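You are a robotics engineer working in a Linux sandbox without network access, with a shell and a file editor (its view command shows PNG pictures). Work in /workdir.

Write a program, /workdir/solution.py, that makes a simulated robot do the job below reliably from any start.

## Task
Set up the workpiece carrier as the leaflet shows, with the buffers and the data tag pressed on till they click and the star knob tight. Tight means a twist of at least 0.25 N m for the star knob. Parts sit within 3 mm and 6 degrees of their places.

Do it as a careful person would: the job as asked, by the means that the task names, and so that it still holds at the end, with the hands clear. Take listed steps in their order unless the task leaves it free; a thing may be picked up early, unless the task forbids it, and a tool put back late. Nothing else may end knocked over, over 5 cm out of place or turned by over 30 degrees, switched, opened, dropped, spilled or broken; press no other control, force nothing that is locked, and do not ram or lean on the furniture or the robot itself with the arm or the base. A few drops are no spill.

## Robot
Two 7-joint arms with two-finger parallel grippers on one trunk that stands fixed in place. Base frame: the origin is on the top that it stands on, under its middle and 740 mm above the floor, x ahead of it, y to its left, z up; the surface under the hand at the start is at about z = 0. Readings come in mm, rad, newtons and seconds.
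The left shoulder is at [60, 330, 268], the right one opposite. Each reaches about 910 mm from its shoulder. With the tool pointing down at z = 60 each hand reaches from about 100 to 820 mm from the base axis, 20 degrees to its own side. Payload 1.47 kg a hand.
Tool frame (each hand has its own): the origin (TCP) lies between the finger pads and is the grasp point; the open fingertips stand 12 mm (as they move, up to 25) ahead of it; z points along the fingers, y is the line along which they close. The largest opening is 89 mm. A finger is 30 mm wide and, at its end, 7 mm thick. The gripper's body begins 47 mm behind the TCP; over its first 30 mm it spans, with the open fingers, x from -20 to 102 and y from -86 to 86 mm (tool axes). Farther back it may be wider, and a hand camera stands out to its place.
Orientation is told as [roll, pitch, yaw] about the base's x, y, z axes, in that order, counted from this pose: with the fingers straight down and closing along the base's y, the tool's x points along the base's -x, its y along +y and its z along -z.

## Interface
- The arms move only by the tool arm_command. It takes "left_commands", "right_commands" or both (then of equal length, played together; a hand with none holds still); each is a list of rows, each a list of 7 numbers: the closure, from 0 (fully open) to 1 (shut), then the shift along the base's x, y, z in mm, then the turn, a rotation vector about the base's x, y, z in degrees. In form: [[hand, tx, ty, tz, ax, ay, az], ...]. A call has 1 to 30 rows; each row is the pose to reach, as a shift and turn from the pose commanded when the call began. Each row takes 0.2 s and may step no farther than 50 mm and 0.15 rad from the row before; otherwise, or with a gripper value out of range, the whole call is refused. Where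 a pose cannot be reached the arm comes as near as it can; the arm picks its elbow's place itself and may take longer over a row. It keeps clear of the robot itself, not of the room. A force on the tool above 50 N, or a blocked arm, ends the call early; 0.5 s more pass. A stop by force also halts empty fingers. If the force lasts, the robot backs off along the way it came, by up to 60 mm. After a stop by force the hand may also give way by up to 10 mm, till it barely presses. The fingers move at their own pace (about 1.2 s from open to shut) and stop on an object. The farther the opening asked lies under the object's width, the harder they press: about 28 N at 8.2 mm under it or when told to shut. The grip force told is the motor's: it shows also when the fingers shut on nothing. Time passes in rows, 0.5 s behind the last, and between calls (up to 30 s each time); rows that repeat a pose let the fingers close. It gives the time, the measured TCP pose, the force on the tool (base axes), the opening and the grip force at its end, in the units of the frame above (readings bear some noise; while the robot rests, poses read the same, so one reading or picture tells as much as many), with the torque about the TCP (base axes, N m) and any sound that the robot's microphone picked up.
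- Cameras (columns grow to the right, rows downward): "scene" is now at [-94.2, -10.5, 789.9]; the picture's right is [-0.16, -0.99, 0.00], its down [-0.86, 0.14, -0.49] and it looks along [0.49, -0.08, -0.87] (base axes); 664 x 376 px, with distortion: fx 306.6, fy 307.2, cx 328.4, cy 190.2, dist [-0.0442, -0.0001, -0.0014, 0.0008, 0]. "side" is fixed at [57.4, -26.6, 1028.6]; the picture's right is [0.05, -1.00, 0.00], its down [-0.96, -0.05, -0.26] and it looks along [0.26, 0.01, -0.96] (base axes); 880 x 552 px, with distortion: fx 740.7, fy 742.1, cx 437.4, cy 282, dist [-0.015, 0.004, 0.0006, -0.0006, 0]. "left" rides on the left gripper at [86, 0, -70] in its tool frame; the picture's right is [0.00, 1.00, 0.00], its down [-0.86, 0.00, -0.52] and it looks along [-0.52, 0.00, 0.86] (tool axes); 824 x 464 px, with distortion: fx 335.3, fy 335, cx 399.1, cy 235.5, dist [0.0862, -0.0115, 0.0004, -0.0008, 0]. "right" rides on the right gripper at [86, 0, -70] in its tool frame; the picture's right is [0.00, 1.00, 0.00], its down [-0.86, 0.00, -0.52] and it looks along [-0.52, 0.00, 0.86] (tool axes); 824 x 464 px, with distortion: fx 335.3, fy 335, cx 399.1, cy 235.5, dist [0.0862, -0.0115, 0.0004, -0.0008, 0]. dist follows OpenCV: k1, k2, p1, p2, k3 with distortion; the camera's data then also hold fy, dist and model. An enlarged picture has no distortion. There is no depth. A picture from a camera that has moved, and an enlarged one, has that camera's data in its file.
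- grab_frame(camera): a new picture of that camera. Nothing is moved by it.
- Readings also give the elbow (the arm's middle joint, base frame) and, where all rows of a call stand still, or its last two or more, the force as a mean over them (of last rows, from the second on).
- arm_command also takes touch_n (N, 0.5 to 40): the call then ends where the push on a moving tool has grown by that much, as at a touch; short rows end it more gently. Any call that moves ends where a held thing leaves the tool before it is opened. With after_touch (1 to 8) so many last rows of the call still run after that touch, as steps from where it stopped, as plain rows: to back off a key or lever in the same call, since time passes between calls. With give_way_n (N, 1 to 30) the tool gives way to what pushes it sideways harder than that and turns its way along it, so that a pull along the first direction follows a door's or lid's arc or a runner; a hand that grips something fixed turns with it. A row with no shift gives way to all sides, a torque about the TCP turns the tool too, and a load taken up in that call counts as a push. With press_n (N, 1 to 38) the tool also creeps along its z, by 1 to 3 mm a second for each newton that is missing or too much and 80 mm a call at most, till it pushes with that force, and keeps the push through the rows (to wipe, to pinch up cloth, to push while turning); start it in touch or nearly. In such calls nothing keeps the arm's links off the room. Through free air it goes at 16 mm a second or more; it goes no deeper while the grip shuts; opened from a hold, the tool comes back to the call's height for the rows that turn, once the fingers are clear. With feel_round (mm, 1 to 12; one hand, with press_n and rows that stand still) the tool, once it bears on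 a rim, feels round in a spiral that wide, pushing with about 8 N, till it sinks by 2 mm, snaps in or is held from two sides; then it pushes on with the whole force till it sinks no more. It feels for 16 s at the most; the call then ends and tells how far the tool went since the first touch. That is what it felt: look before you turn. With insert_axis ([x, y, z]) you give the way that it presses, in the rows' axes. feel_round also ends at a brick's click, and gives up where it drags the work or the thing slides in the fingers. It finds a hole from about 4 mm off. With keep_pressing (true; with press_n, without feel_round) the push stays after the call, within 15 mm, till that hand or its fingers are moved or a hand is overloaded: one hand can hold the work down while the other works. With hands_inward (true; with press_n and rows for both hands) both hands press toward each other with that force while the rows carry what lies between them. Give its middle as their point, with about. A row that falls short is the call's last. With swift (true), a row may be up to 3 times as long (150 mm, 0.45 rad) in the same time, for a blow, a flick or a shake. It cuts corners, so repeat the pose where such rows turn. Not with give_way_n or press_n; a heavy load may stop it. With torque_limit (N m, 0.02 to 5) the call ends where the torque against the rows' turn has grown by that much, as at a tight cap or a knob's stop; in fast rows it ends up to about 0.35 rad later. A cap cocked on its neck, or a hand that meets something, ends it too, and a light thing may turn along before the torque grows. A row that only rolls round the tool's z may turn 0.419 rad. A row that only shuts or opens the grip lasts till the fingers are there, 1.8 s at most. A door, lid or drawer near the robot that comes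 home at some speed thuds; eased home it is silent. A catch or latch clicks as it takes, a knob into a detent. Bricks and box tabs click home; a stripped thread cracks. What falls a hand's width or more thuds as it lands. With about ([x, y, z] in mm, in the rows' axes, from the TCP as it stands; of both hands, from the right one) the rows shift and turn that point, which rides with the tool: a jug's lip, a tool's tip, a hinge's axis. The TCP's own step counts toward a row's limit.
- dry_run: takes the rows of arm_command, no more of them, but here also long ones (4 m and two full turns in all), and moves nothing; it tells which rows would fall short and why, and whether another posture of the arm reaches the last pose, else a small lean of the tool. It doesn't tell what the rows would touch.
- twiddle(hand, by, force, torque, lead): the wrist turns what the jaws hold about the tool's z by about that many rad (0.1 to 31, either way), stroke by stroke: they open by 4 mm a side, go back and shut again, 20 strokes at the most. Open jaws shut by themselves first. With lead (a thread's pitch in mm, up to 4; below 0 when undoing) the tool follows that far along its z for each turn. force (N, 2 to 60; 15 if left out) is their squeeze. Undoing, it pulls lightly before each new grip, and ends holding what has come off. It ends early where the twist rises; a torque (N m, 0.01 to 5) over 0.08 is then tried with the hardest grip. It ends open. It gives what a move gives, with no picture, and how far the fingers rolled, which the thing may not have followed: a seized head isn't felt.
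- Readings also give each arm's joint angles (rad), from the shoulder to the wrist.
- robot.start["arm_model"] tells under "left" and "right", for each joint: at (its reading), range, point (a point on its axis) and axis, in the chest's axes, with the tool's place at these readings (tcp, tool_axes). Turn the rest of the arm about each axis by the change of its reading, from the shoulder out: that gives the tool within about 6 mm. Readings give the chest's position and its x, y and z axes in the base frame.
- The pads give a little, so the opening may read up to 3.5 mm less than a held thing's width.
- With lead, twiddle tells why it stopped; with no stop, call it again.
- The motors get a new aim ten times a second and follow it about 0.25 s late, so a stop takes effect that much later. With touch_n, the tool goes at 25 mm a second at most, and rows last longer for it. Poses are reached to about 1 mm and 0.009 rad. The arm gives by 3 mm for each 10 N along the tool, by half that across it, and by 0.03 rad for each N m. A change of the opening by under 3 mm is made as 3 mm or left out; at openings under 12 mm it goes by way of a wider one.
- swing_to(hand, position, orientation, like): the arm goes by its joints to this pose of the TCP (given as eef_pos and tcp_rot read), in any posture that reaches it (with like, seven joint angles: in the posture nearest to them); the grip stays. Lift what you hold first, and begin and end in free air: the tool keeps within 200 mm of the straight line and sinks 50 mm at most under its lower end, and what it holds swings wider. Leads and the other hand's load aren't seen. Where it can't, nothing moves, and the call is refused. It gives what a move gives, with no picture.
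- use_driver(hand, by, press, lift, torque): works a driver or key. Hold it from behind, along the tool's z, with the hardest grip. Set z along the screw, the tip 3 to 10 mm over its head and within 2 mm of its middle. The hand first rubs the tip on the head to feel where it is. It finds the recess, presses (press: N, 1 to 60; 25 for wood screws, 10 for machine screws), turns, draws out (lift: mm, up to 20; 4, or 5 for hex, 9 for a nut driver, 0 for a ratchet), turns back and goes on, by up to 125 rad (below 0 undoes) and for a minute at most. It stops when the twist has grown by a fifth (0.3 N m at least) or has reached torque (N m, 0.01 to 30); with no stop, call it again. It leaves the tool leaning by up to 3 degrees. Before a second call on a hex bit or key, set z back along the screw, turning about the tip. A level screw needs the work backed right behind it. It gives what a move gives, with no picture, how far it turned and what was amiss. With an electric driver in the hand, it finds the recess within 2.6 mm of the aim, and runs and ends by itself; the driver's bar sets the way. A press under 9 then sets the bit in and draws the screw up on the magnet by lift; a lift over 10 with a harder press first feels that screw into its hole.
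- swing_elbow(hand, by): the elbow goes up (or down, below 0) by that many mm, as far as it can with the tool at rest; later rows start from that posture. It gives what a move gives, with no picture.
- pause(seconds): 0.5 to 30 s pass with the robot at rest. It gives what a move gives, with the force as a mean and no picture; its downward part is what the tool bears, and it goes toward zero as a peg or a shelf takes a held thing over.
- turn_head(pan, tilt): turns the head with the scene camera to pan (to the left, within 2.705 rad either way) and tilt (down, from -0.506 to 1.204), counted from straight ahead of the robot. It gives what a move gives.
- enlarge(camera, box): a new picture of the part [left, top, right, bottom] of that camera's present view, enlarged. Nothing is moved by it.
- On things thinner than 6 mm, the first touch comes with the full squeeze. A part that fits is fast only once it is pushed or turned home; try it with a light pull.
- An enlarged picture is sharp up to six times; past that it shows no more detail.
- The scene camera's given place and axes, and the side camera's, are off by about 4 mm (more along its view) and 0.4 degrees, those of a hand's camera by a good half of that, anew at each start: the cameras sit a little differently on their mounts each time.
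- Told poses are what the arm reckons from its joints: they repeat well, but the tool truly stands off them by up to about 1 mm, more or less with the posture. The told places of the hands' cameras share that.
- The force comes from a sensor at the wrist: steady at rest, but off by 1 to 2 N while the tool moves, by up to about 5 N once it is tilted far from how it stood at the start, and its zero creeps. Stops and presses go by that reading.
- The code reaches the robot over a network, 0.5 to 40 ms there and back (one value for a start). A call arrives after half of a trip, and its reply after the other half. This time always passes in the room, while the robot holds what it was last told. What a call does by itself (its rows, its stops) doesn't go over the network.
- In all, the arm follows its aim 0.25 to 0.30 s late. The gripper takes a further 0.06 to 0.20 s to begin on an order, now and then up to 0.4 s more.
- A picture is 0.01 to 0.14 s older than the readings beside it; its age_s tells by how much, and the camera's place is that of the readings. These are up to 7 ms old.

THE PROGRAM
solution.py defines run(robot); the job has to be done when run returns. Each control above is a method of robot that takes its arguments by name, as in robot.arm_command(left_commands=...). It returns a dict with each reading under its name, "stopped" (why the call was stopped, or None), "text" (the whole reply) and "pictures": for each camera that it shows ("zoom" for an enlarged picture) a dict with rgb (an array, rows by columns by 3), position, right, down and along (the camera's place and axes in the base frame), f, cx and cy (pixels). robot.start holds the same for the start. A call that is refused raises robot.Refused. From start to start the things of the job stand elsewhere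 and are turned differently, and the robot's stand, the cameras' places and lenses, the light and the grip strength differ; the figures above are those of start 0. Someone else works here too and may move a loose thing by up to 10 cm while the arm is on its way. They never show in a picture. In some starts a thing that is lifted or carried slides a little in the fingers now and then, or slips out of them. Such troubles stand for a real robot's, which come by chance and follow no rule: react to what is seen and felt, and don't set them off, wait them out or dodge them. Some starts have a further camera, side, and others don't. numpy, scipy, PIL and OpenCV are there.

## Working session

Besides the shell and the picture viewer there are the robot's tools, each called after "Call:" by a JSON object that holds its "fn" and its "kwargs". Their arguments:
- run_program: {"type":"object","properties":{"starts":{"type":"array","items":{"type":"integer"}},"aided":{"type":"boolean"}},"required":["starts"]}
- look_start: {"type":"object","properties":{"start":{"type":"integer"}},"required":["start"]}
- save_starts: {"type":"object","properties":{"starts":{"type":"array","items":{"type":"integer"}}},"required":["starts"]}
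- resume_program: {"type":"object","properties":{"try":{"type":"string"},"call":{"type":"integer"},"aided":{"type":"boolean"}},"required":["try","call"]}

Start 0 reads:
time: 0.0
left_eef_pos: [463.0, 266.0, 247.6]
left_tcp_rot: [0.0, -0.002, 0.0]
left_wrist_force: [0.0, 0.0, 0.0]
left_wrist_torque: [0.0, 0.0, 0.0]
left_finger_gap: 88.8
left_gripper_force: 0.0
left_joint angles: [1.473, -0.586, -1.105, 2.185, -0.543, 1.288, -2.531]
left_elbow: [93.0, 476.1, 525.0]
right_eef_pos: [378.7, -101.7, 342.8]
right_tcp_rot: [0.0, 0.002, -0.002]
right_wrist_force: [0.0, 0.0, 0.0]
right_wrist_torque: [0.0, 0.0, 0.0]
right_finger_gap: 88.8
right_gripper_force: 0.1
right_joint angles: [0.878, -0.3, -0.216, 2.011, -0.063, 1.424, -2.459]
right_elbow: [45.0, -366.2, 563.1]
chest position: [0.1, -0.0, 268.1]
chest axes: [[1.0, 0.0, 0.0], [0.0, 1.0, 0.0], [0.0, 0.0, 1.0]]
head pan, tilt: [-0.159, 1.056]
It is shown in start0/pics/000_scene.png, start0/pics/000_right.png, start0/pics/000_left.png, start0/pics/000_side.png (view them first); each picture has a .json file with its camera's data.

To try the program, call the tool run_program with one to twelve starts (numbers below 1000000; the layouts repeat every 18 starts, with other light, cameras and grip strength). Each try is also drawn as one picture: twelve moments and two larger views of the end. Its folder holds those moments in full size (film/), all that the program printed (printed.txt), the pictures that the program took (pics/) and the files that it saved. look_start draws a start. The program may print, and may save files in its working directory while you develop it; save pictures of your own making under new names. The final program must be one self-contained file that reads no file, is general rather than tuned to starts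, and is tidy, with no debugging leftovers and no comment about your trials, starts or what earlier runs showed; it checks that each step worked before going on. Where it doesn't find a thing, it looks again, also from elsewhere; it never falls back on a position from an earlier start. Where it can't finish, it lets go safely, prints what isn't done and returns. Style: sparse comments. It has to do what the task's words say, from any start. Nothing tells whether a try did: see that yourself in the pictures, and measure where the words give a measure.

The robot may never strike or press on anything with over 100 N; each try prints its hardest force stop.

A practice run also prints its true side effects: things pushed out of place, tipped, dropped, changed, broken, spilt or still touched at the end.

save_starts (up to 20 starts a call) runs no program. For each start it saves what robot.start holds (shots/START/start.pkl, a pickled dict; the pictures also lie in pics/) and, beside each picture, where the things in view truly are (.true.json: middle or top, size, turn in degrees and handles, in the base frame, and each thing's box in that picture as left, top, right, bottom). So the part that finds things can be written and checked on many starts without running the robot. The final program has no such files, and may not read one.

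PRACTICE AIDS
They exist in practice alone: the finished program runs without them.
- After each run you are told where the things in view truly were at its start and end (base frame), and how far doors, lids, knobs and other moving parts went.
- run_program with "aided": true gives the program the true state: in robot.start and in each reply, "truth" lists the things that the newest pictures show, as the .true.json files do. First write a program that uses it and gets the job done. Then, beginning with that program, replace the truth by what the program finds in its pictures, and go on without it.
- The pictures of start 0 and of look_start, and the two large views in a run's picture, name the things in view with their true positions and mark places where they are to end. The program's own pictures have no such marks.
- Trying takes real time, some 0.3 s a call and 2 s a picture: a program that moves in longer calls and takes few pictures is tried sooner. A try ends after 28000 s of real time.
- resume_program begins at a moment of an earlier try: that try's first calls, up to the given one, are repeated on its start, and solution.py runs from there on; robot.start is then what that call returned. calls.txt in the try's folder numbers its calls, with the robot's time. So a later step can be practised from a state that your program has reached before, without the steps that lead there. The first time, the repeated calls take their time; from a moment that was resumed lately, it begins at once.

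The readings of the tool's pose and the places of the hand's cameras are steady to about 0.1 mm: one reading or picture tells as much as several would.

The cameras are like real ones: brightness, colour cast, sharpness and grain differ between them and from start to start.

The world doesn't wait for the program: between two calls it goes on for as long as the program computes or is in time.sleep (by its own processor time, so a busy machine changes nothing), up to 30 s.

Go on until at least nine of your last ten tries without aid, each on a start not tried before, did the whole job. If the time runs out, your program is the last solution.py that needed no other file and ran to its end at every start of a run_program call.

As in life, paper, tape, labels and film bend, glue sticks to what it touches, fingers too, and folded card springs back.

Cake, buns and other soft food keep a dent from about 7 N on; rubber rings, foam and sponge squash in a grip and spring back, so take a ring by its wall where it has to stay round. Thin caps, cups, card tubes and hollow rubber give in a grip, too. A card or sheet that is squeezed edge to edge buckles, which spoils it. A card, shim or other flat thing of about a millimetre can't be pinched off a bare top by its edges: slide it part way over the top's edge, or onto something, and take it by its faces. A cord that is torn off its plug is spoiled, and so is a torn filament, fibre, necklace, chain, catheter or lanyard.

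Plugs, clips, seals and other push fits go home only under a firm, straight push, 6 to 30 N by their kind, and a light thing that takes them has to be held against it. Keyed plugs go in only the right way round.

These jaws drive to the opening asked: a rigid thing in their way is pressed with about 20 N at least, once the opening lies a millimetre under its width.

```bash
cd /workdir; ls -laR . | head -50; cat start0/pics/*.json; nproc; free -g; python3 -c "import cv2, scipy, numpy; print(cv2.__version__, scipy.__version__, numpy.__version__)"
```

```text
.:
total 16
drwxr-xr-x  4 agent agent 4096 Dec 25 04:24 .
drwxr-xr-x 22 root  root  4096 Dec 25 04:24 ..
drwxr-xr-x  2 agent agent 4096 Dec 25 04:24 pics
drwxr-xr-x  3 agent agent 4096 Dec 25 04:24 start0

./pics:
total 8
drwxr-xr-x 2 agent agent 4096 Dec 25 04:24 .
drwxr-xr-x 4 agent agent 4096 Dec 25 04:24 ..

./start0:
total 12
drwxr-xr-x 3 agent agent 4096 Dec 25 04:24 .
drwxr-xr-x 4 agent agent 4096 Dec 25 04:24 ..
drwxr-xr-x 2 agent agent 4096 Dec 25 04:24 pics

./start0/pics:
total 2072
drwxr-xr-x 2 agent agent   4096 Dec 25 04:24 .
drwxr-xr-x 3 agent agent   4096 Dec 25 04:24 ..
-rw-r--r-- 1 agent agent    271 Jan  1  1970 000_left.json
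-rw-r--r-- 1 agent agent 478474 Jan  1  1970 000_left.png
-rw-r--r-- 1 agent agent    271 Jan  1  1970 000_right.json
-rw-r--r-- 1 agent agent 597017 Jan  1  1970 000_right.png
-rw-r--r-- 1 agent agent    275 Jan  1  1970 000_scene.json
-rw-r--r-- 1 agent agent 318312 Jan  1  1970 000_scene.png
-rw-r--r-- 1 agent agent    271 Jan  1  1970 000_side.json
-rw-r--r-- 1 agent agent 696575 Jan  1  1970 000_side.png
{"position": [377.7, 266.1, 319.1], "right": [-0.0003, 1.0, 0.0009], "down": [0.8543, -0.0002, 0.5198], "along": [0.5198, 0.001, -0.8543], "f": 335.3, "cx": 399.1, "cy": 235.5, "fy": 335.0, "dist": [0.0862, -0.0115, 0.0004, -0.0008, 0], "model": "radial", "age_s": 0.018}{"position": [292.4, -102.4, 413.5], "right": [0.001, 1.0, 0.0014], "down": [0.8563, -0.0016, 0.5166], "along": [0.5166, 0.0007, -0.8563], "f": 335.3, "cx": 399.1, "cy": 235.5, "fy": 335.0, "dist": [0.0862, -0.0115, 0.0004, -0.0008, 0], "model": "radial", "age_s": 0.036}{"position": [-94.2, -10.5, 789.9], "right": [-0.1574, -0.9875, 0.0], "down": [-0.8596, 0.137, -0.4922], "along": [0.4861, -0.0775, -0.8705], "f": 306.6, "cx": 328.4, "cy": 190.2, "fy": 307.2, "dist": [-0.0442, -0.0001, -0.0014, 0.0008, 0], "model": "radial", "age_s": 0.032}{"position": [57.4, -26.6, 1028.6], "right": [0.047, -0.9989, 0.0], "down": [-0.9632, -0.0453, -0.2648], "along": [0.2645, 0.0125, -0.9643], "f": 740.7, "cx": 437.4, "cy": 282.0, "fy": 742.1, "dist": [-0.015, 0.004, 0.0006, -0.0006, 0], "model": "radial", "age_s": 0.015}2
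               total        used        free      shared  buff/cache   available
Mem:               3           0           3           0           0           3
Swap:              0           0           0
4.12.0 1.16.1 2.3.5
```

View /workdir/start0/pics/000_scene.png

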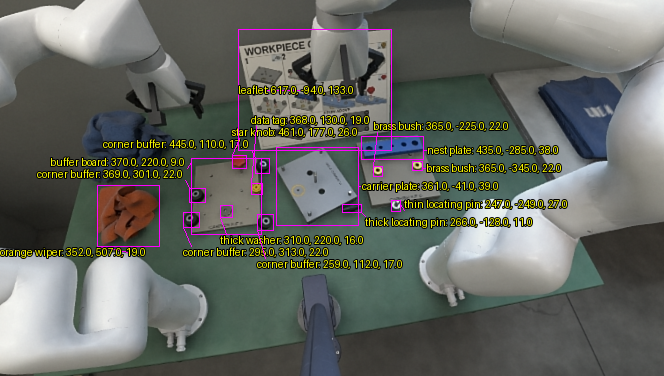

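View /workdir/start0/pics/000_side.png

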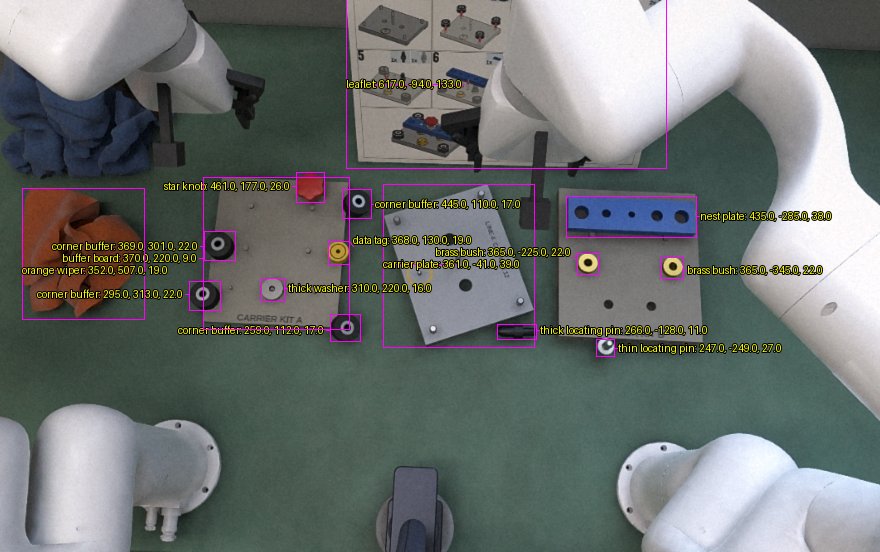

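View /workdir/start0/pics/000_left.png

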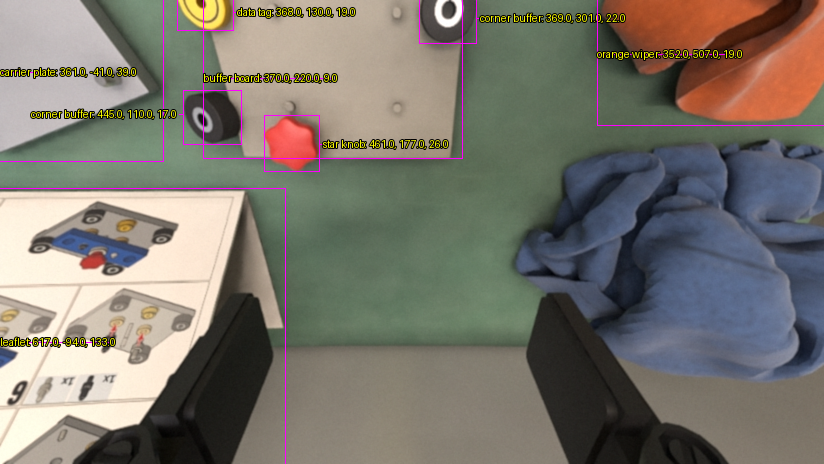

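View /workdir/start0/pics/000_right.png

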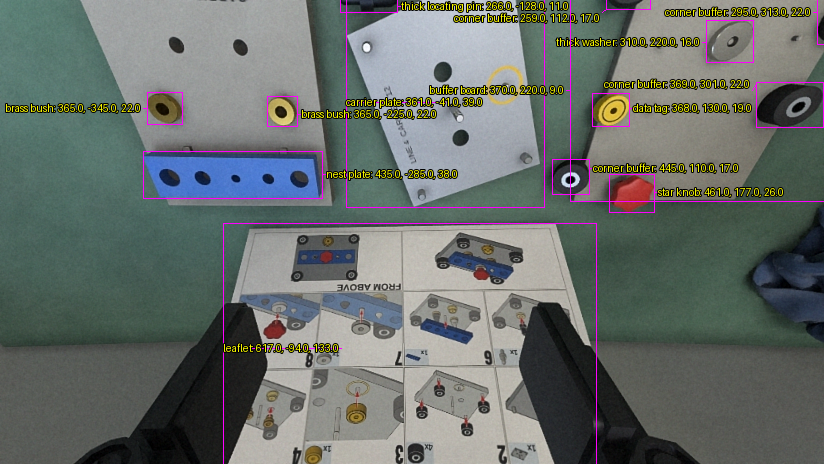

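Call:
{"fn": "save_starts", "kwargs": {"starts": [0,1,2,3,4,5,6,7,8,9,10,11,12,13,14,15,16,17]}}

```text
shots/0: start.pkl, pics/000_scene.true.json, pics/000_right.true.json, pics/000_left.true.json, pics/000_side.true.json
shots/1: start.pkl, pics/000_scene.true.json, pics/000_right.true.json, pics/000_left.true.json, pics/000_side.true.json
shots/2: start.pkl, pics/000_scene.true.json, pics/000_right.true.json, pics/000_left.true.json, pics/000_side.true.json
shots/3: start.pkl, pics/000_scene.true.json, pics/000_right.true.json, pics/000_left.true.json, pics/000_side.true.json
shots/4: start.pkl, pics/000_scene.true.json, pics/000_right.true.json, pics/000_left.true.json, pics/000_side.true.json
shots/5: start.pkl, pics/000_scene.true.json, pics/000_right.true.json, pics/000_left.true.json, pics/000_side.true.json
shots/6: start.pkl, pics/000_scene.true.json, pics/000_right.true.json, pics/000_left.true.json, pics/000_side.true.json
shots/7: start.pkl, pics/000_scene.true.json, pics/000_right.true.json, pics/000_left.true.json, pics/000_side.true.json
shots/8: start.pkl, pics/000_scene.true.json, pics/000_right.true.json, pics/000_left.true.json, pics/000_side.true.json
shots/9: start.pkl, pics/000_scene.true.json, pics/000_right.true.json, pics/000_left.true.json, pics/000_side.true.json
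shots/10: start.pkl, pics/000_scene.true.json, pics/000_right.true.json, pics/000_left.true.json, pics/000_side.true.json
shots/11: start.pkl, pics/000_scene.true.json, pics/000_right.true.json, pics/000_left.true.json, pics/000_side.true.json
shots/12: start.pkl, pics/000_scene.true.json, pics/000_right.true.json, pics/000_left.true.json, pics/000_side.true.json
shots/13: start.pkl, pics/000_scene.true.json, pics/000_right.true.json, pics/000_left.true.json, pics/000_side.true.json
shots/14: start.pkl, pics/000_scene.true.json, pics/000_right.true.json, pics/000_left.true.json, pics/000_side.true.json
shots/15: start.pkl, pics/000_scene.true.json, pics/000_right.true.json, pics/000_left.true.json, pics/000_side.true.json
shots/16: start.pkl, pics/000_scene.true.json, pics/000_right.true.json, pics/000_left.true.json, pics/000_side.true.json
shots/17: start.pkl, pics/000_scene.true.json, pics/000_right.true.json, pics/000_left.true.json, pics/000_side.true.json
```

```bash
cd /workdir; ls shots/0 shots/0/pics; cat shots/0/pics/000_scene.true.json; python3 -c "
import pickle
d=pickle.load(open('shots/0/start.pkl','rb'))
for k,v in d.items():
    if k!='pictures': print(k,':',v)
for k,v in d['pictures'].items(): print(k,{a:(b if a!='rgb' else b.shape) for a,b in v.items()})
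"
```

```text
shots/0:
pics
start.pkl

shots/0/pics:
000_left.json
000_left.png
000_left.true.json
000_right.json
000_right.png
000_right.true.json
000_scene.json
000_scene.png
000_scene.true.json
000_side.json
000_side.png
000_side.true.json
{"time_s": 0.0, "things": [{"name": "carrier plate", "centre": [361.0, -41.0, 39.0], "size": [200.0, 160.0, 77.0], "yaw": -159.0, "tilt": 0, "foot_top_z": [0.0, 77.0], "box": [276, 147, 358, 225]}, {"name": "brass bush", "centre": [365.0, -225.0, 22.0], "size": [28.0, 28.0, 23.0], "yaw": -90.0, "tilt": 0, "foot_top_z": [10.0, 33.0], "box": [373, 166, 382, 176]}, {"name": "thin locating pin", "centre": [247.0, -249.0, 27.0], "size": [22.0, 22.0, 54.0], "yaw": -136.0, "tilt": 0, "foot_top_z": [0.0, 54.0], "box": [391, 200, 400, 211]}, {"name": "brass bush", "centre": [365.0, -345.0, 22.0], "size": [28.0, 28.0, 23.0], "yaw": -90.0, "tilt": 0, "foot_top_z": [10.0, 33.0], "box": [412, 161, 422, 170]}, {"name": "thick locating pin", "centre": [266.0, -128.0, 11.0], "size": [22.0, 22.0, 54.0], "yaw": 1.0, "tilt": 90, "foot_top_z": [-4.0, 26.0], "box": [342, 204, 361, 212]}, {"name": "nest plate", "centre": [435.0, -285.0, 38.0], "size": [180.0, 48.0, 16.0], "yaw": -90.0, "tilt": 0, "foot_top_z": [30.0, 46.0], "box": [361, 136, 423, 159]}, {"name": "thick washer", "centre": [310.0, 220.0, 16.0], "size": [32.0, 32.0, 8.0], "yaw": -90.0, "tilt": 0, "foot_top_z": [12.0, 20.0], "box": [220, 205, 232, 217]}, {"name": "corner buffer", "centre": [369.0, 301.0, 22.0], "size": [38.0, 38.0, 20.0], "yaw": -126.0, "tilt": 0, "foot_top_z": [12.0, 32.0], "box": [189, 188, 205, 202]}, {"name": "corner buffer", "centre": [445.0, 110.0, 17.0], "size": [38.0, 38.0, 20.0], "yaw": 106.0, "tilt": 24, "foot_top_z": [-2.0, 35.0], "box": [255, 158, 269, 173]}, {"name":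 "corner buffer", "centre": [295.0, 313.0, 22.0], "size": [38.0, 38.0, 20.0], "yaw": 112.0, "tilt": 0, "foot_top_z": [12.0, 32.0], "box": [183, 212, 199, 227]}, {"name": "corner buffer", "centre": [259.0, 112.0, 17.0], "size": [38.0, 38.0, 20.0], "yaw": -34.0, "tilt": 26, "foot_top_z": [-2.0, 36.0], "box": [257, 214, 273, 230]}, {"name": "star knob", "centre": [461.0, 177.0, 26.0], "size": [41.0, 41.0, 28.0], "yaw": -86.0, "tilt": 0, "foot_top_z": [12.0, 40.0], "box": [232, 155, 246, 168]}, {"name": "data tag", "centre": [368.0, 130.0, 19.0], "size": [30.0, 30.0, 13.0], "yaw": -127.0, "tilt": 0, "foot_top_z": [12.0, 25.0], "box": [251, 183, 262, 194]}, {"name": "buffer board", "centre": [370.0, 220.0, 9.0], "size": [190.0, 220.0, 18.0], "yaw": -90.0, "tilt": 0, "foot_top_z": [0.0, 18.0], "box": [191, 158, 261, 234]}, {"name": "leaflet", "centre": [617.0, -94.0, 133.0], "size": [420.0, 193.0, 265.0], "yaw": -89.0, "tilt": 0, "foot_top_z": [0.0, 265.0], "box": [238, 29, 391, 150]}, {"name": "orange wiper", "centre": [352.0, 507.0, 19.0], "corners": [[253.0, 486.0, 26.0], [378.0, 421.0, 20.0], [451.0, 606.0, 1.0], [265.0, 563.0, 1.0]], "top_z": 83.0, "own_corners": [[253.0, 486.0, 26.0], [265.0, 563.0, 1.0], [451.0, 606.0, 1.0], [323.0, 462.0, 10.0]], "lies_open": 0.28, "box": [97, 185, 159, 246]}]}stopped : None
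text : time: 0.0
left_eef_pos: [463.0, 266.0, 247.6]
left_tcp_rot: [0.0, -0.002, 0.0]
left_wrist_force: [0.0, 0.0, 0.0]
left_wrist_torque: [0.0, 0.0, 0.0]
left_finger_gap: 88.8
left_gripper_force: 0.0
left_joint angles: [1.473, -0.586, -1.105, 2.185, -0.543, 1.288, -2.531]
left_elbow: [93.0, 476.1, 525.0]
right_eef_pos: [378.7, -101.7, 342.8]
right_tcp_rot: [0.0, 0.002, -0.002]
right_wrist_force: [0.0, 0.0, 0.0]
right_wrist_torque: [0.0, 0.0, 0.0]
right_finger_gap: 88.8
right_gripper_force: 0.1
right_joint angles: [0.878, -0.3, -0.216, 2.011, -0.063, 1.424, -2.459]
right_elbow: [45.0, -366.2, 563.1]
chest position: [0.1, -0.0, 268.1]
chest axes: [[1.0, 0.0, 0.0], [0.0, 1.0, 0.0], [0.0, 0.0, 1.0]]
head pan, tilt: [-0.159, 1.056]
time : 0.0
left_eef_pos : [463.0, 266.0, 247.6]
left_tcp_rot : [0.0, -0.002, 0.0]
left_wrist_force : [0.0, 0.0, 0.0]
left_wrist_torque : [0.0, 0.0, 0.0]
left_finger_gap : 88.8
left_gripper_force : 0.0
left_joint angles : [1.473, -0.586, -1.105, 2.185, -0.543, 1.288, -2.531]
left_elbow : [93.0, 476.1, 525.0]
right_eef_pos : [378.7, -101.7, 342.8]
right_tcp_rot : [0.0, 0.002, -0.002]
right_wrist_force : [0.0, 0.0, 0.0]
right_wrist_torque : [0.0, 0.0, 0.0]
right_finger_gap : 88.8
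right_gripper_force : 0.1
right_joint angles : [0.878, -0.3, -0.216, 2.011, -0.063, 1.424, -2.459]
right_elbow : [45.0, -366.2, 563.1]
chest position : [0.1, -0.0, 268.1]
chest axes : [[1.0, 0.0, 0.0], [0.0, 1.0, 0.0], [0.0, 0.0, 1.0]]
head pan, tilt : [-0.159, 1.056]
arm_model : {'left': {'at': [1.47376, -0.58695, -1.1041, 2.18533, -0.5421, 1.28893, -2.5302], 'range': [[-3.05433, 3.05433], [-2.02458, 2.05949], [-3.05433, 3.05433], [-0.05236, 3.15905], [-3.05433, 3.05433], [-1.65806, 3.10669], [-3.05433, 3.05433]], 'point': [[60.0, 330.0, 0.0], [60.0, 330.0, 0.0], [44.3, 491.5, 244.0], [92.8, 476.5, 257.1], [400.3, 309.7, 226.2], [400.3, 309.7, 226.2], [462.7, 266.0, 129.4]], 'axis': [[0.0, 0.0, -1.0], [0.9953, 0.097, 0.0], [0.0537, -0.5513, -0.8326], [0.3757, 0.7837, -0.4947], [-0.7869, 0.5517, 0.2765], [0.5744, 0.8186, 0.0013], [-0.0022, 0.0, 1.0]], 'slides': [False, False, False, False, False, False, False], 'tcp': [463.0, 266.0, -20.4], 'tool_axes': [[-1.0, 0.0005, -0.0022], [0.0005, 1.0, 0.0], [0.0022, 0.0, -1.0]]}, 'right': {'at': [0.8779, -0.3002, -0.2159, 2.01097, -0.06301, 1.42506, -2.45917], 'range': [[-3.05433, 3.05433], [-2.02458, 2.05949], [-3.05433, 3.05433], [-0.05236, 3.15905], [-3.05433, 3.05433], [-1.65806, 3.10669], [-3.05433, 3.05433]], 'point': [[60.0, -330.0, 0.0], [60.0, -330.0, 0.0], [4.7, -396.7, 279.9], [44.6, -366.1, 295.1], [319.8, -149.7, 321.7], [319.8, -149.7, 321.7], [378.8, -101.8, 224.6]], 'axis': [[0.0, 0.0, 1.0], [-0.7693, 0.6388, 0.0], [-0.1889, -0.2275, 0.9553], [-0.6208, 0.7814, 0.0633], [0.7689, 0.6226, -0.1458], [-0.6292, 0.7773, 0.001], [-0.0011, 0.0005, -1.0]], 'slides': [False, False, False, False, False, False, False], 'tcp': [378.6, -101.7, 74.8], 'tool_axes': [[-1.0, 0.0019, 0.0011], [0.0019, 1.0, 0.0005], [-0.0011, 0.0005,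 -1.0]]}}
scene {'position': array([-94.2, -10.5, 789.9]), 'right': array([-0.1574, -0.9875,  0.    ]), 'down': array([-0.8596,  0.137 , -0.4922]), 'along': array([ 0.4861, -0.0775, -0.8705]), 'f': 306.6, 'cx': 328.4, 'cy': 190.2, 'fy': 307.2, 'dist': array([-0.0442, -0.0001, -0.0014,  0.0008,  0.    ]), 'model': 'radial', 'age_s': 0.032, 'rgb': (376, 664, 3)}
right {'position': array([ 292.4, -102.4,  413.5]), 'right': array([0.001 , 1.    , 0.0014]), 'down': array([ 0.8563, -0.0016,  0.5166]), 'along': array([ 5.166e-01,  7.000e-04, -8.563e-01]), 'f': 335.3, 'cx': 399.1, 'cy': 235.5, 'fy': 335.0, 'dist': array([ 0.0862, -0.0115,  0.0004, -0.0008,  0.    ]), 'model': 'radial', 'age_s': 0.036, 'rgb': (464, 824, 3)}
left {'position': array([377.7, 266.1, 319.1]), 'right': array([-3.e-04,  1.e+00,  9.e-04]), 'down': array([ 8.543e-01, -2.000e-04,  5.198e-01]), 'along': array([ 0.5198,  0.001 , -0.8543]), 'f': 335.3, 'cx': 399.1, 'cy': 235.5, 'fy': 335.0, 'dist': array([ 0.0862, -0.0115,  0.0004, -0.0008,  0.    ]), 'model': 'radial', 'age_s': 0.018, 'rgb': (464, 824, 3)}
side {'position': array([  57.4,  -26.6, 1028.6]), 'right': array([ 0.047 , -0.9989,  0.    ]), 'down': array([-0.9632, -0.0453, -0.2648]), 'along': array([ 0.2645,  0.0125, -0.9643]), 'f': 740.7, 'cx': 437.4, 'cy': 282.0, 'fy': 742.1, 'dist': array([-0.015 ,  0.004 ,  0.0006, -0.0006,  0.    ]), 'model': 'radial', 'age_s': 0.015, 'rgb': (552, 880, 3)}
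```

```bash
cd /workdir; mkdir -p v; cat > mont.py <<'E'
import sys, cv2, numpy as np
def mont(files, cols, out, scale=1.0, crop=None):
    ims=[]
    for f in files:
        im=cv2.imread(f) if isinstance(f,str) else f
        if im is None: continue
        if crop: im=im[crop[1]:crop[3],crop[0]:crop[2]]
        im=cv2.resize(im,None,fx=scale,fy=scale,interpolation=cv2.INTER_AREA if scale<1 else cv2.INTER_CUBIC)
        if isinstance(f,str): cv2.putText(im,f[-28:],(3,14),0,0.45,(0,255,255),1)
        ims.append(im)
    h=max(i.shape[0] for i in ims); w=max(i.shape[1] for i in ims)
    rows=(len(ims)+cols-1)//cols
    M=np.zeros((rows*h,cols*w,3),np.uint8)
    for k,i in enumerate(ims):
        M[k//cols*h:k//cols*h+i.shape[0],k%cols*w:k%cols*w+i.shape[1]]=i
    cv2.imwrite(out,M)
if __name__=='__main__':
    mont(sys.argv[4:],int(sys.argv[1]),sys.argv[3],float(sys.argv[2]))
E
python3 -c "
from mont import *
mont(['shots/%d/pics/000_scene.png'%i for i in range(9)],3,'v/a.png',1.0)
mont(['shots/%d/pics/000_scene.png'%i for i in range(9,18)],3,'v/b.png',1.0)
"
python3 - <<'E'
import json
for s in range(18):
    T={}
    for c in ['scene','side','left','right']:
        for t in json.load(open(f'shots/{s}/pics/000_{c}.true.json'))['things']:
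            T[(t['name'],tuple(t['centre']))]=t
    print('---',s)
    for k,t in sorted(T.items()):
        print('  ',t['name'],[int(x) for x in t['centre']],t.get('size') if s<2 or t['name'] in('leaflet','carrier plate') else '',t.get('yaw'),t.get('tilt'))
E
```

```text
--- 0
   brass bush [365, -345, 22] [28.0, 28.0, 23.0] -90.0 0
   brass bush [365, -225, 22] [28.0, 28.0, 23.0] -90.0 0
   buffer board [370, 220, 9] [190.0, 220.0, 18.0] -90.0 0
   carrier plate [361, -41, 39] [200.0, 160.0, 77.0] -159.0 0
   corner buffer [259, 112, 17] [38.0, 38.0, 20.0] -34.0 26
   corner buffer [295, 313, 22] [38.0, 38.0, 20.0] 112.0 0
   corner buffer [369, 301, 22] [38.0, 38.0, 20.0] -126.0 0
   corner buffer [445, 110, 17] [38.0, 38.0, 20.0] 106.0 24
   data tag [368, 130, 19] [30.0, 30.0, 13.0] -127.0 0
   leaflet [617, -94, 133] [420.0, 193.0, 265.0] -89.0 0
   nest plate [435, -285, 38] [180.0, 48.0, 16.0] -90.0 0
   orange wiper [352, 507, 19] None None None
   star knob [461, 177, 26] [41.0, 41.0, 28.0] -86.0 0
   thick locating pin [266, -128, 11] [22.0, 22.0, 54.0] 1.0 90
   thick washer [310, 220, 16] [32.0, 32.0, 8.0] -90.0 0
   thin locating pin [247, -249, 27] [22.0, 22.0, 54.0] -136.0 0
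--- 1
   brass bush [200, -442, 12] [28.0, 28.0, 23.0] 135.0 69
   brass bush [327, -421, 22] [28.0, 28.0, 23.0] -92.0 0
   buffer board [323, 169, 9] [190.0, 220.0, 18.0] -83.0 0
   carrier plate [328, -94, 39] [200.0, 160.0, 77.0] 3.0 0
   corner buffer [306, 261, 22] [38.0, 38.0, 20.0] -143.0 0
   corner buffer [320, 187, 22] [38.0, 38.0, 20.0] 162.0 0
   corner buffer [382, 221, 22] [38.0, 38.0, 20.0] 97.0 0
   corner buffer [400, 93, 22] [38.0, 38.0, 20.0] 145.0 0
   data tag [267, 179, 19] [30.0, 30.0, 13.0] -85.0 0
   leaflet [569, -82, 133] [420.0, 193.0, 265.0] -88.0 0
   nest plate [399, -363, 38] [180.0, 48.0, 16.0] -92.0 0
   pin board [334, -361, 15] [200.0, 220.0, 30.0] -92.0 0
   star knob [441, 210, 14] [41.0, 41.0, 28.0] 23.0 0
   thick locating pin [271, -388, 32] [22.0, 22.0, 54.0] -92.0 0
   thick washer [288, 64, 14] [32.0, 32.0, 8.0] -108.0 44
   thin locating pin [249, -225, 27] [22.0, 22.0, 54.0] -118.0 0
--- 2
   blue t-shirt [522, 526, 46]  None None
   brass bush [308, -399, 12]  81.0 0
   brass bush [445, -313, 12]  -7.0 0
   carrier plate [340, -18, 39] [200.0, 160.0, 77.0] 161.0 0
   corner buffer [329, 173, 22]  -52.0 0
   corner buffer [341, 295, 22]  82.0 0
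   corner buffer [419, 328, 22]  99.0 0
   corner buffer [441, 161, 19]  -109.0 36
   data tag [283, 318, 19]  82.0 0
   leaflet [577, -40, 133] [420.0, 193.0, 265.0] -91.0 0
   nest plate [385, -285, 38]  -90.0 0
   orange wiper [302, 507, 19]  None None
   star knob [260, 175, 26]  174.0 0
   thick locating pin [309, -173, 27]  -99.0 0
   thick washer [275, 258, 16]  -98.0 0
   thin locating pin [197, -316, 27]  140.0 0
--- 3
   blue t-shirt [471, 576, 46]  None None
   brass bush [107, -197, 12]  -19.0 69
   brass bush [269, -318, 22]  -95.0 0
   carrier plate [259, 15, 39] [200.0, 160.0, 77.0] -97.0 0
   corner buffer [296, 218, 22]  84.0 0
   corner buffer [306, 308, 22]  84.0 0
   corner buffer [373, 349, 22]  16.0 0
   corner buffer [393, 227, 22]  157.0 0
   data tag [307, 168, 19]  -170.0 0
   leaflet [535, 20, 133] [420.0, 193.0, 265.0] -90.0 0
   nest plate [343, -264, 38]  -95.0 0
   pin board [278, -259, 15]  -95.0 0
   star knob [250, 361, 26]  -16.0 0
   thick locating pin [153, -286, 11]  -16.0 90
   thick washer [233, 297, 16]  -7.0 0
   thin locating pin [265, -123, 27]  160.0 0
--- 4
   brass bush [238, -388, 12]  50.0 180
   brass bush [253, -99, 18]  170.0 122
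   buffer board [320, 270, 9]  -90.0 0
   carrier plate [276, 15, 39] [200.0, 160.0, 77.0] -94.0 0
   corner buffer [310, 281, 22]  -99.0 0
   corner buffer [373, 363, 22]  95.0 0
   corner buffer [409, 302, 22]  -76.0 0
   corner buffer [445, 209, 16]  107.0 23
   data tag [260, 330, 19]  90.0 0
   leaflet [571, -58, 133] [420.0, 193.0, 265.0] -91.0 0
   nest plate [385, -235, 38]  -90.0 0
   pin board [320, -235, 15]  -90.0 0
   star knob [239, 206, 26]  104.0 0
   thick locating pin [143, -228, 11]  87.0 90
   thick washer [355, 171, 14]  116.0 44
   thin locating pin [483, -280, 11]  -64.0 90
--- 5
   blue t-shirt [472, 626, 46]  None None
   brass bush [161, -103, 12]  85.0 0
   brass bush [259, -271, 22]  -86.0 0
   carrier plate [247, 69, 39] [200.0, 160.0, 77.0] -89.0 0
   corner buffer [267, 371, 22]  85.0 0
   corner buffer [287, 253, 22]  53.0 0
   corner buffer [356, 388, 22]  -45.0 0
   corner buffer [379, 239, 17]  3.0 25
   data tag [220, 417, 19]  58.0 0
   leaflet [524, 143, 133] [420.0, 193.0, 265.0] -91.0 0
   nest plate [325, -206, 38]  -86.0 0
   orange wiper [252, 607, 19]  None None
   star knob [218, 221, 14]  -20.0 0
   thick locating pin [221, -64, 27]  125.0 0
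   thick washer [203, 332, 16]  -95.0 0
   thin locating pin [197, -185, 32]  -86.0 0
--- 6
   brass bush [311, -352, 22]  -92.0 0
   brass bush [482, -317, 12]  86.0 180
   buffer board [311, 215, 9]  -94.0 0
   carrier plate [334, -46, 39] [200.0, 160.0, 77.0] 15.0 0
   corner buffer [312, 204, 22]  90.0 0
   corner buffer [355, 304, 22]  120.0 0
   corner buffer [388, 121, 22]  49.0 0
   corner buffer [401, 203, 22]  30.0 0
   data tag [256, 279, 19]  86.0 0
   leaflet [570, -52, 133] [420.0, 193.0, 265.0] -92.0 0
   nest plate [383, -294, 38]  -92.0 0
   pin board [318, -292, 15]  -92.0 0
   star knob [247, 160, 26]  86.0 0
   thick locating pin [255, -320, 32]  -92.0 0
   thick washer [251, 220, 16]  -94.0 0
   thin locating pin [161, -179, 11]  80.0 90
--- 7
   brass bush [326, -222, 22]  -87.0 0
   brass bush [331, -342, 22]  -87.0 0
   buffer board [320, 220, 9]  -90.0 0
   carrier plate [270, -44, 39] [200.0, 160.0, 77.0] -23.0 0
   corner buffer [320, 175, 22]  90.0 0
   corner buffer [330, 240, 22]  -149.0 0
   corner buffer [394, 112, 17]  26.0 24
   corner buffer [428, 241, 22]  141.0 0
   data tag [245, 289, 19]  -53.0 0
   leaflet [575, -35, 133] [420.0, 193.0, 265.0] -87.0 0
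   nest plate [398, -279, 38]  -87.0 0
   pin board [333, -282, 15]  -87.0 0
   star knob [232, 165, 26]  0.0 0
   thick locating pin [195, -233, 27]  172.0 0
   thick washer [365, 320, 13]  28.0 40
   thin locating pin [199, -376, 27]  -138.0 0
--- 8
   brass bush [260, -293, 12]  -173.0 0
   brass bush [284, -399, 12]  111.0 180
   buffer board [370, 270, 9]  -90.0 0
   carrier plate [353, 17, 39] [200.0, 160.0, 77.0] 127.0 0
   corner buffer [372, 198, 22]  -94.0 0
   corner buffer [398, 286, 22]  170.0 0
   corner buffer [447, 183, 22]  12.0 0
   corner buffer [494, 259, 17]  100.0 24
   data tag [341, 355, 19]  2.0 0
   leaflet [624, -20, 133] [420.0, 193.0, 265.0] -89.0 0
   nest plate [451, -238, 38]  -91.0 0
   pin board [386, -236, 15]  -91.0 0
   star knob [189, 178, 14]  79.0 180
   thick locating pin [207, -191, 11]  -91.0 90
   thick washer [448, 369, 14]  -112.0 46
   thin locating pin [325, -205, 32]  -91.0 0
--- 9
   brass bush [326, -234, 22]  -81.0 0
   brass bush [345, -352, 22]  -81.0 0
   buffer board [322, 253, 9]  -91.0 0
   carrier plate [262, -34, 39] [200.0, 160.0, 77.0] 64.0 0
   corner buffer [332, 161, 22]  -81.0 0
   corner buffer [350, 233, 22]  29.0 0
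   corner buffer [388, 296, 22]  89.0 0
   corner buffer [417, 225, 22]  -67.0 0
   data tag [263, 314, 19]  89.0 0
   leaflet [585, -30, 133] [420.0, 193.0, 265.0] -90.0 0
   nest plate [405, -282, 38]  -81.0 0
   orange wiper [302, 507, 19]  None None
   star knob [266, 170, 26]  70.0 0
   thick locating pin [366, -449, 11]  10.0 90
   thick washer [262, 254, 16]  -91.0 0
   thin locating pin [165, -299, 11]  99.0 90
--- 10
   brass bush [265, -295, 22]  -90.0 0
   brass bush [395, -111, 12]  110.0 68
   buffer board [270, 270, 9]  -90.0 0
   carrier plate [296, 8, 39] [200.0, 160.0, 77.0] 98.0 0
   corner buffer [295, 249, 22]  154.0 0
   corner buffer [352, 376, 17]  -41.0 28
   corner buffer [391, 177, 18]  -91.0 27
   corner buffer [392, 236, 17]  83.0 26
   data tag [249, 317, 19]  -33.0 0
   leaflet [536, 35, 133] [420.0, 193.0, 265.0] -90.0 0
   nest plate [335, -235, 38]  -90.0 0
   pin board [270, -235, 15]  -90.0 0
   star knob [241, 154, 15]  118.0 56
   thick locating pin [160, -349, 27]  120.0 0
   thick washer [395, 311, 10]  87.0 23
   thin locating pin [208, -205, 32]  -90.0 0
--- 11
   blue t-shirt [521, 526, 46]  None None
   brass bush [255, -404, 12]  44.0 69
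   brass bush [329, -227, 22]  -93.0 0
   buffer board [320, 220, 9]  -90.0 0
   carrier plate [223, -38, 39] [200.0, 160.0, 77.0] 156.0 0
   corner buffer [243, 131, 22]  -34.0 0
   corner buffer [304, 205, 22]  -104.0 0
   corner buffer [333, 322, 20]  42.0 39
   corner buffer [413, 240, 22]  -178.0 0
   data tag [259, 331, 15]  -179.0 90
   leaflet [568, -55, 133] [420.0, 193.0, 265.0] -92.0 0
   nest plate [396, -290, 38]  -93.0 0
   star knob [311, 40, 14]  -98.0 180
   thick locating pin [173, -193, 11]  -92.0 90
   thick washer [396, 319, 14]  151.0 44
   thin locating pin [197, -313, 27]  150.0 0
--- 12
   blue t-shirt [472, 576, 46]  None None
   brass bush [278, -178, 22]  -89.0 0
   brass bush [280, -298, 22]  -89.0 0
   carrier plate [289, 23, 39] [200.0, 160.0, 77.0] -92.0 0
   corner buffer [270, 225, 22]  90.0 0
   corner buffer [347, 176, 22]  125.0 0
   corner buffer [358, 290, 22]  63.0 0
   corner buffer [367, 357, 22]  125.0 0
   data tag [266, 283, 19]  -155.0 0
   leaflet [520, 65, 133] [420.0, 193.0, 265.0] -90.0 0
   nest plate [349, -238, 38]  -89.0 0
   pin board [284, -238, 15]  -89.0 0
   star knob [172, 219, 26]  167.0 0
   thick locating pin [197, -105, 11]  176.0 90
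   thick washer [224, 155, 4]  -87.0 0
   thin locating pin [222, -209, 32]  -89.0 0
--- 13
   brass bush [340, -231, 22]  -85.0 0
   brass bush [350, -351, 22]  -85.0 0
   buffer board [332, 204, 9]  -89.0 0
   carrier plate [249, -33, 39] [200.0, 160.0, 77.0] 83.0 0
   corner buffer [337, 130, 22]  -123.0 0
   corner buffer [366, 227, 22]  35.0 0
   corner buffer [426, 138, 22]  -75.0 0
   corner buffer [449, 277, 19]  35.0 33
   data tag [325, 298, 19]  -82.0 0
   leaflet [585, -30, 133] [420.0, 193.0, 265.0] -90.0 0
   nest plate [415, -285, 38]  -85.0 0
   pin board [350, -291, 15]  -85.0 0
   star knob [271, 285, 26]  -12.0 0
   thick locating pin [177, -342, 11]  -94.0 90
   thick washer [229, 141, 16]  27.0 0
   thin locating pin [285, -169, 11]  -158.0 90
--- 14
   blue t-shirt [472, 626, 46]  None None
   brass bush [98, -133, 12]  -27.0 180
   brass bush [441, -158, 12]  84.0 180
   carrier plate [234, 65, 39] [200.0, 160.0, 77.0] -88.0 0
   corner buffer [214, 368, 22]  64.0 0
   corner buffer [348, 296, 22]  111.0 0
   corner buffer [355, 425, 22]  -32.0 0
   corner buffer [374, 361, 17]  167.0 27
   data tag [288, 343, 19]  174.0 0
   leaflet [517, 104, 133] [420.0, 193.0, 265.0] -90.0 0
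   nest plate [330, -208, 38]  -97.0 0
   orange wiper [252, 607, 19]  None None
   star knob [186, 228, 17]  61.0 64
   thick locating pin [200, -366, 11]  172.0 90
   thick washer [295, 227, 10]  -123.0 24
   thin locating pin [213, -70, 27]  124.0 0
--- 15
   brass bush [365, -175, 22]  -90.0 0
   brass bush [507, -311, 14]  90.0 90
   buffer board [370, 270, 9]  -90.0 0
   carrier plate [296, 10, 39] [200.0, 160.0, 77.0] 122.0 0
   corner buffer [297, 312, 22]  177.0 0
   corner buffer [328, 234, 22]  -114.0 0
   corner buffer [357, 338, 22]  3.0 0
   corner buffer [494, 224, 17]  -99.0 24
   data tag [275, 159, 15]  1.0 90
   leaflet [635, 20, 133] [420.0, 193.0, 265.0] -90.0 0
   nest plate [435, -235, 38]  -90.0 0
   pin board [370, -235, 15]  -90.0 0
   star knob [431, 342, 26]  -73.0 0
   thick locating pin [247, -294, 27]  43.0 0
   thick washer [415, 171, 14]  161.0 42
   thin locating pin [194, -192, 11]  91.0 90
--- 16
   blue t-shirt [472, 576, 46]  None None
   brass bush [394, -294, 12]  -158.0 0
   brass bush [434, -149, 12]  -75.0 180
   buffer board [270, 270, 9]  -90.0 0
   carrier plate [222, 14, 39] [200.0, 160.0, 77.0] -101.0 0
   corner buffer [270, 225, 22]  90.0 0
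   corner buffer [278, 165, 18]  72.0 30
   corner buffer [335, 225, 22]  90.0 0
   corner buffer [339, 165, 18]  -76.0 29
   data tag [239, 335, 19]  -97.0 0
   leaflet [518, 126, 133] [420.0, 193.0, 265.0] -89.0 0
   nest plate [335, -235, 38]  -90.0 0
   star knob [200, 184, 26]  -174.0 0
   thick locating pin [149, -205, 27]  -159.0 0
   thick washer [210, 270, 16]  -90.0 0
   thin locating pin [283, -399, 11]  -6.0 90
--- 17
   blue t-shirt [522, 576, 46]  None None
   brass bush [315, -295, 22]  -90.0 0
   brass bush [442, -128, 12]  171.0 0
   carrier plate [282, 16, 39] [200.0, 160.0, 77.0] -92.0 0
   corner buffer [329, 163, 17]  111.0 27
   corner buffer [379, 373, 19]  50.0 33
   corner buffer [385, 225, 22]  90.0 0
   corner buffer [404, 291, 22]  -160.0 0
   data tag [286, 361, 19]  -163.0 0
   leaflet [579, 40, 133] [420.0, 193.0, 265.0] -90.0 0
   nest plate [385, -235, 38]  -90.0 0
   orange wiper [302, 557, 19]  None None
   star knob [260, 210, 26]  90.0 0
   thick locating pin [198, -307, 27]  -68.0 0
   thick washer [338, 304, 16]  -154.0 0
   thin locating pin [258, -205, 32]  -90.0 0
```

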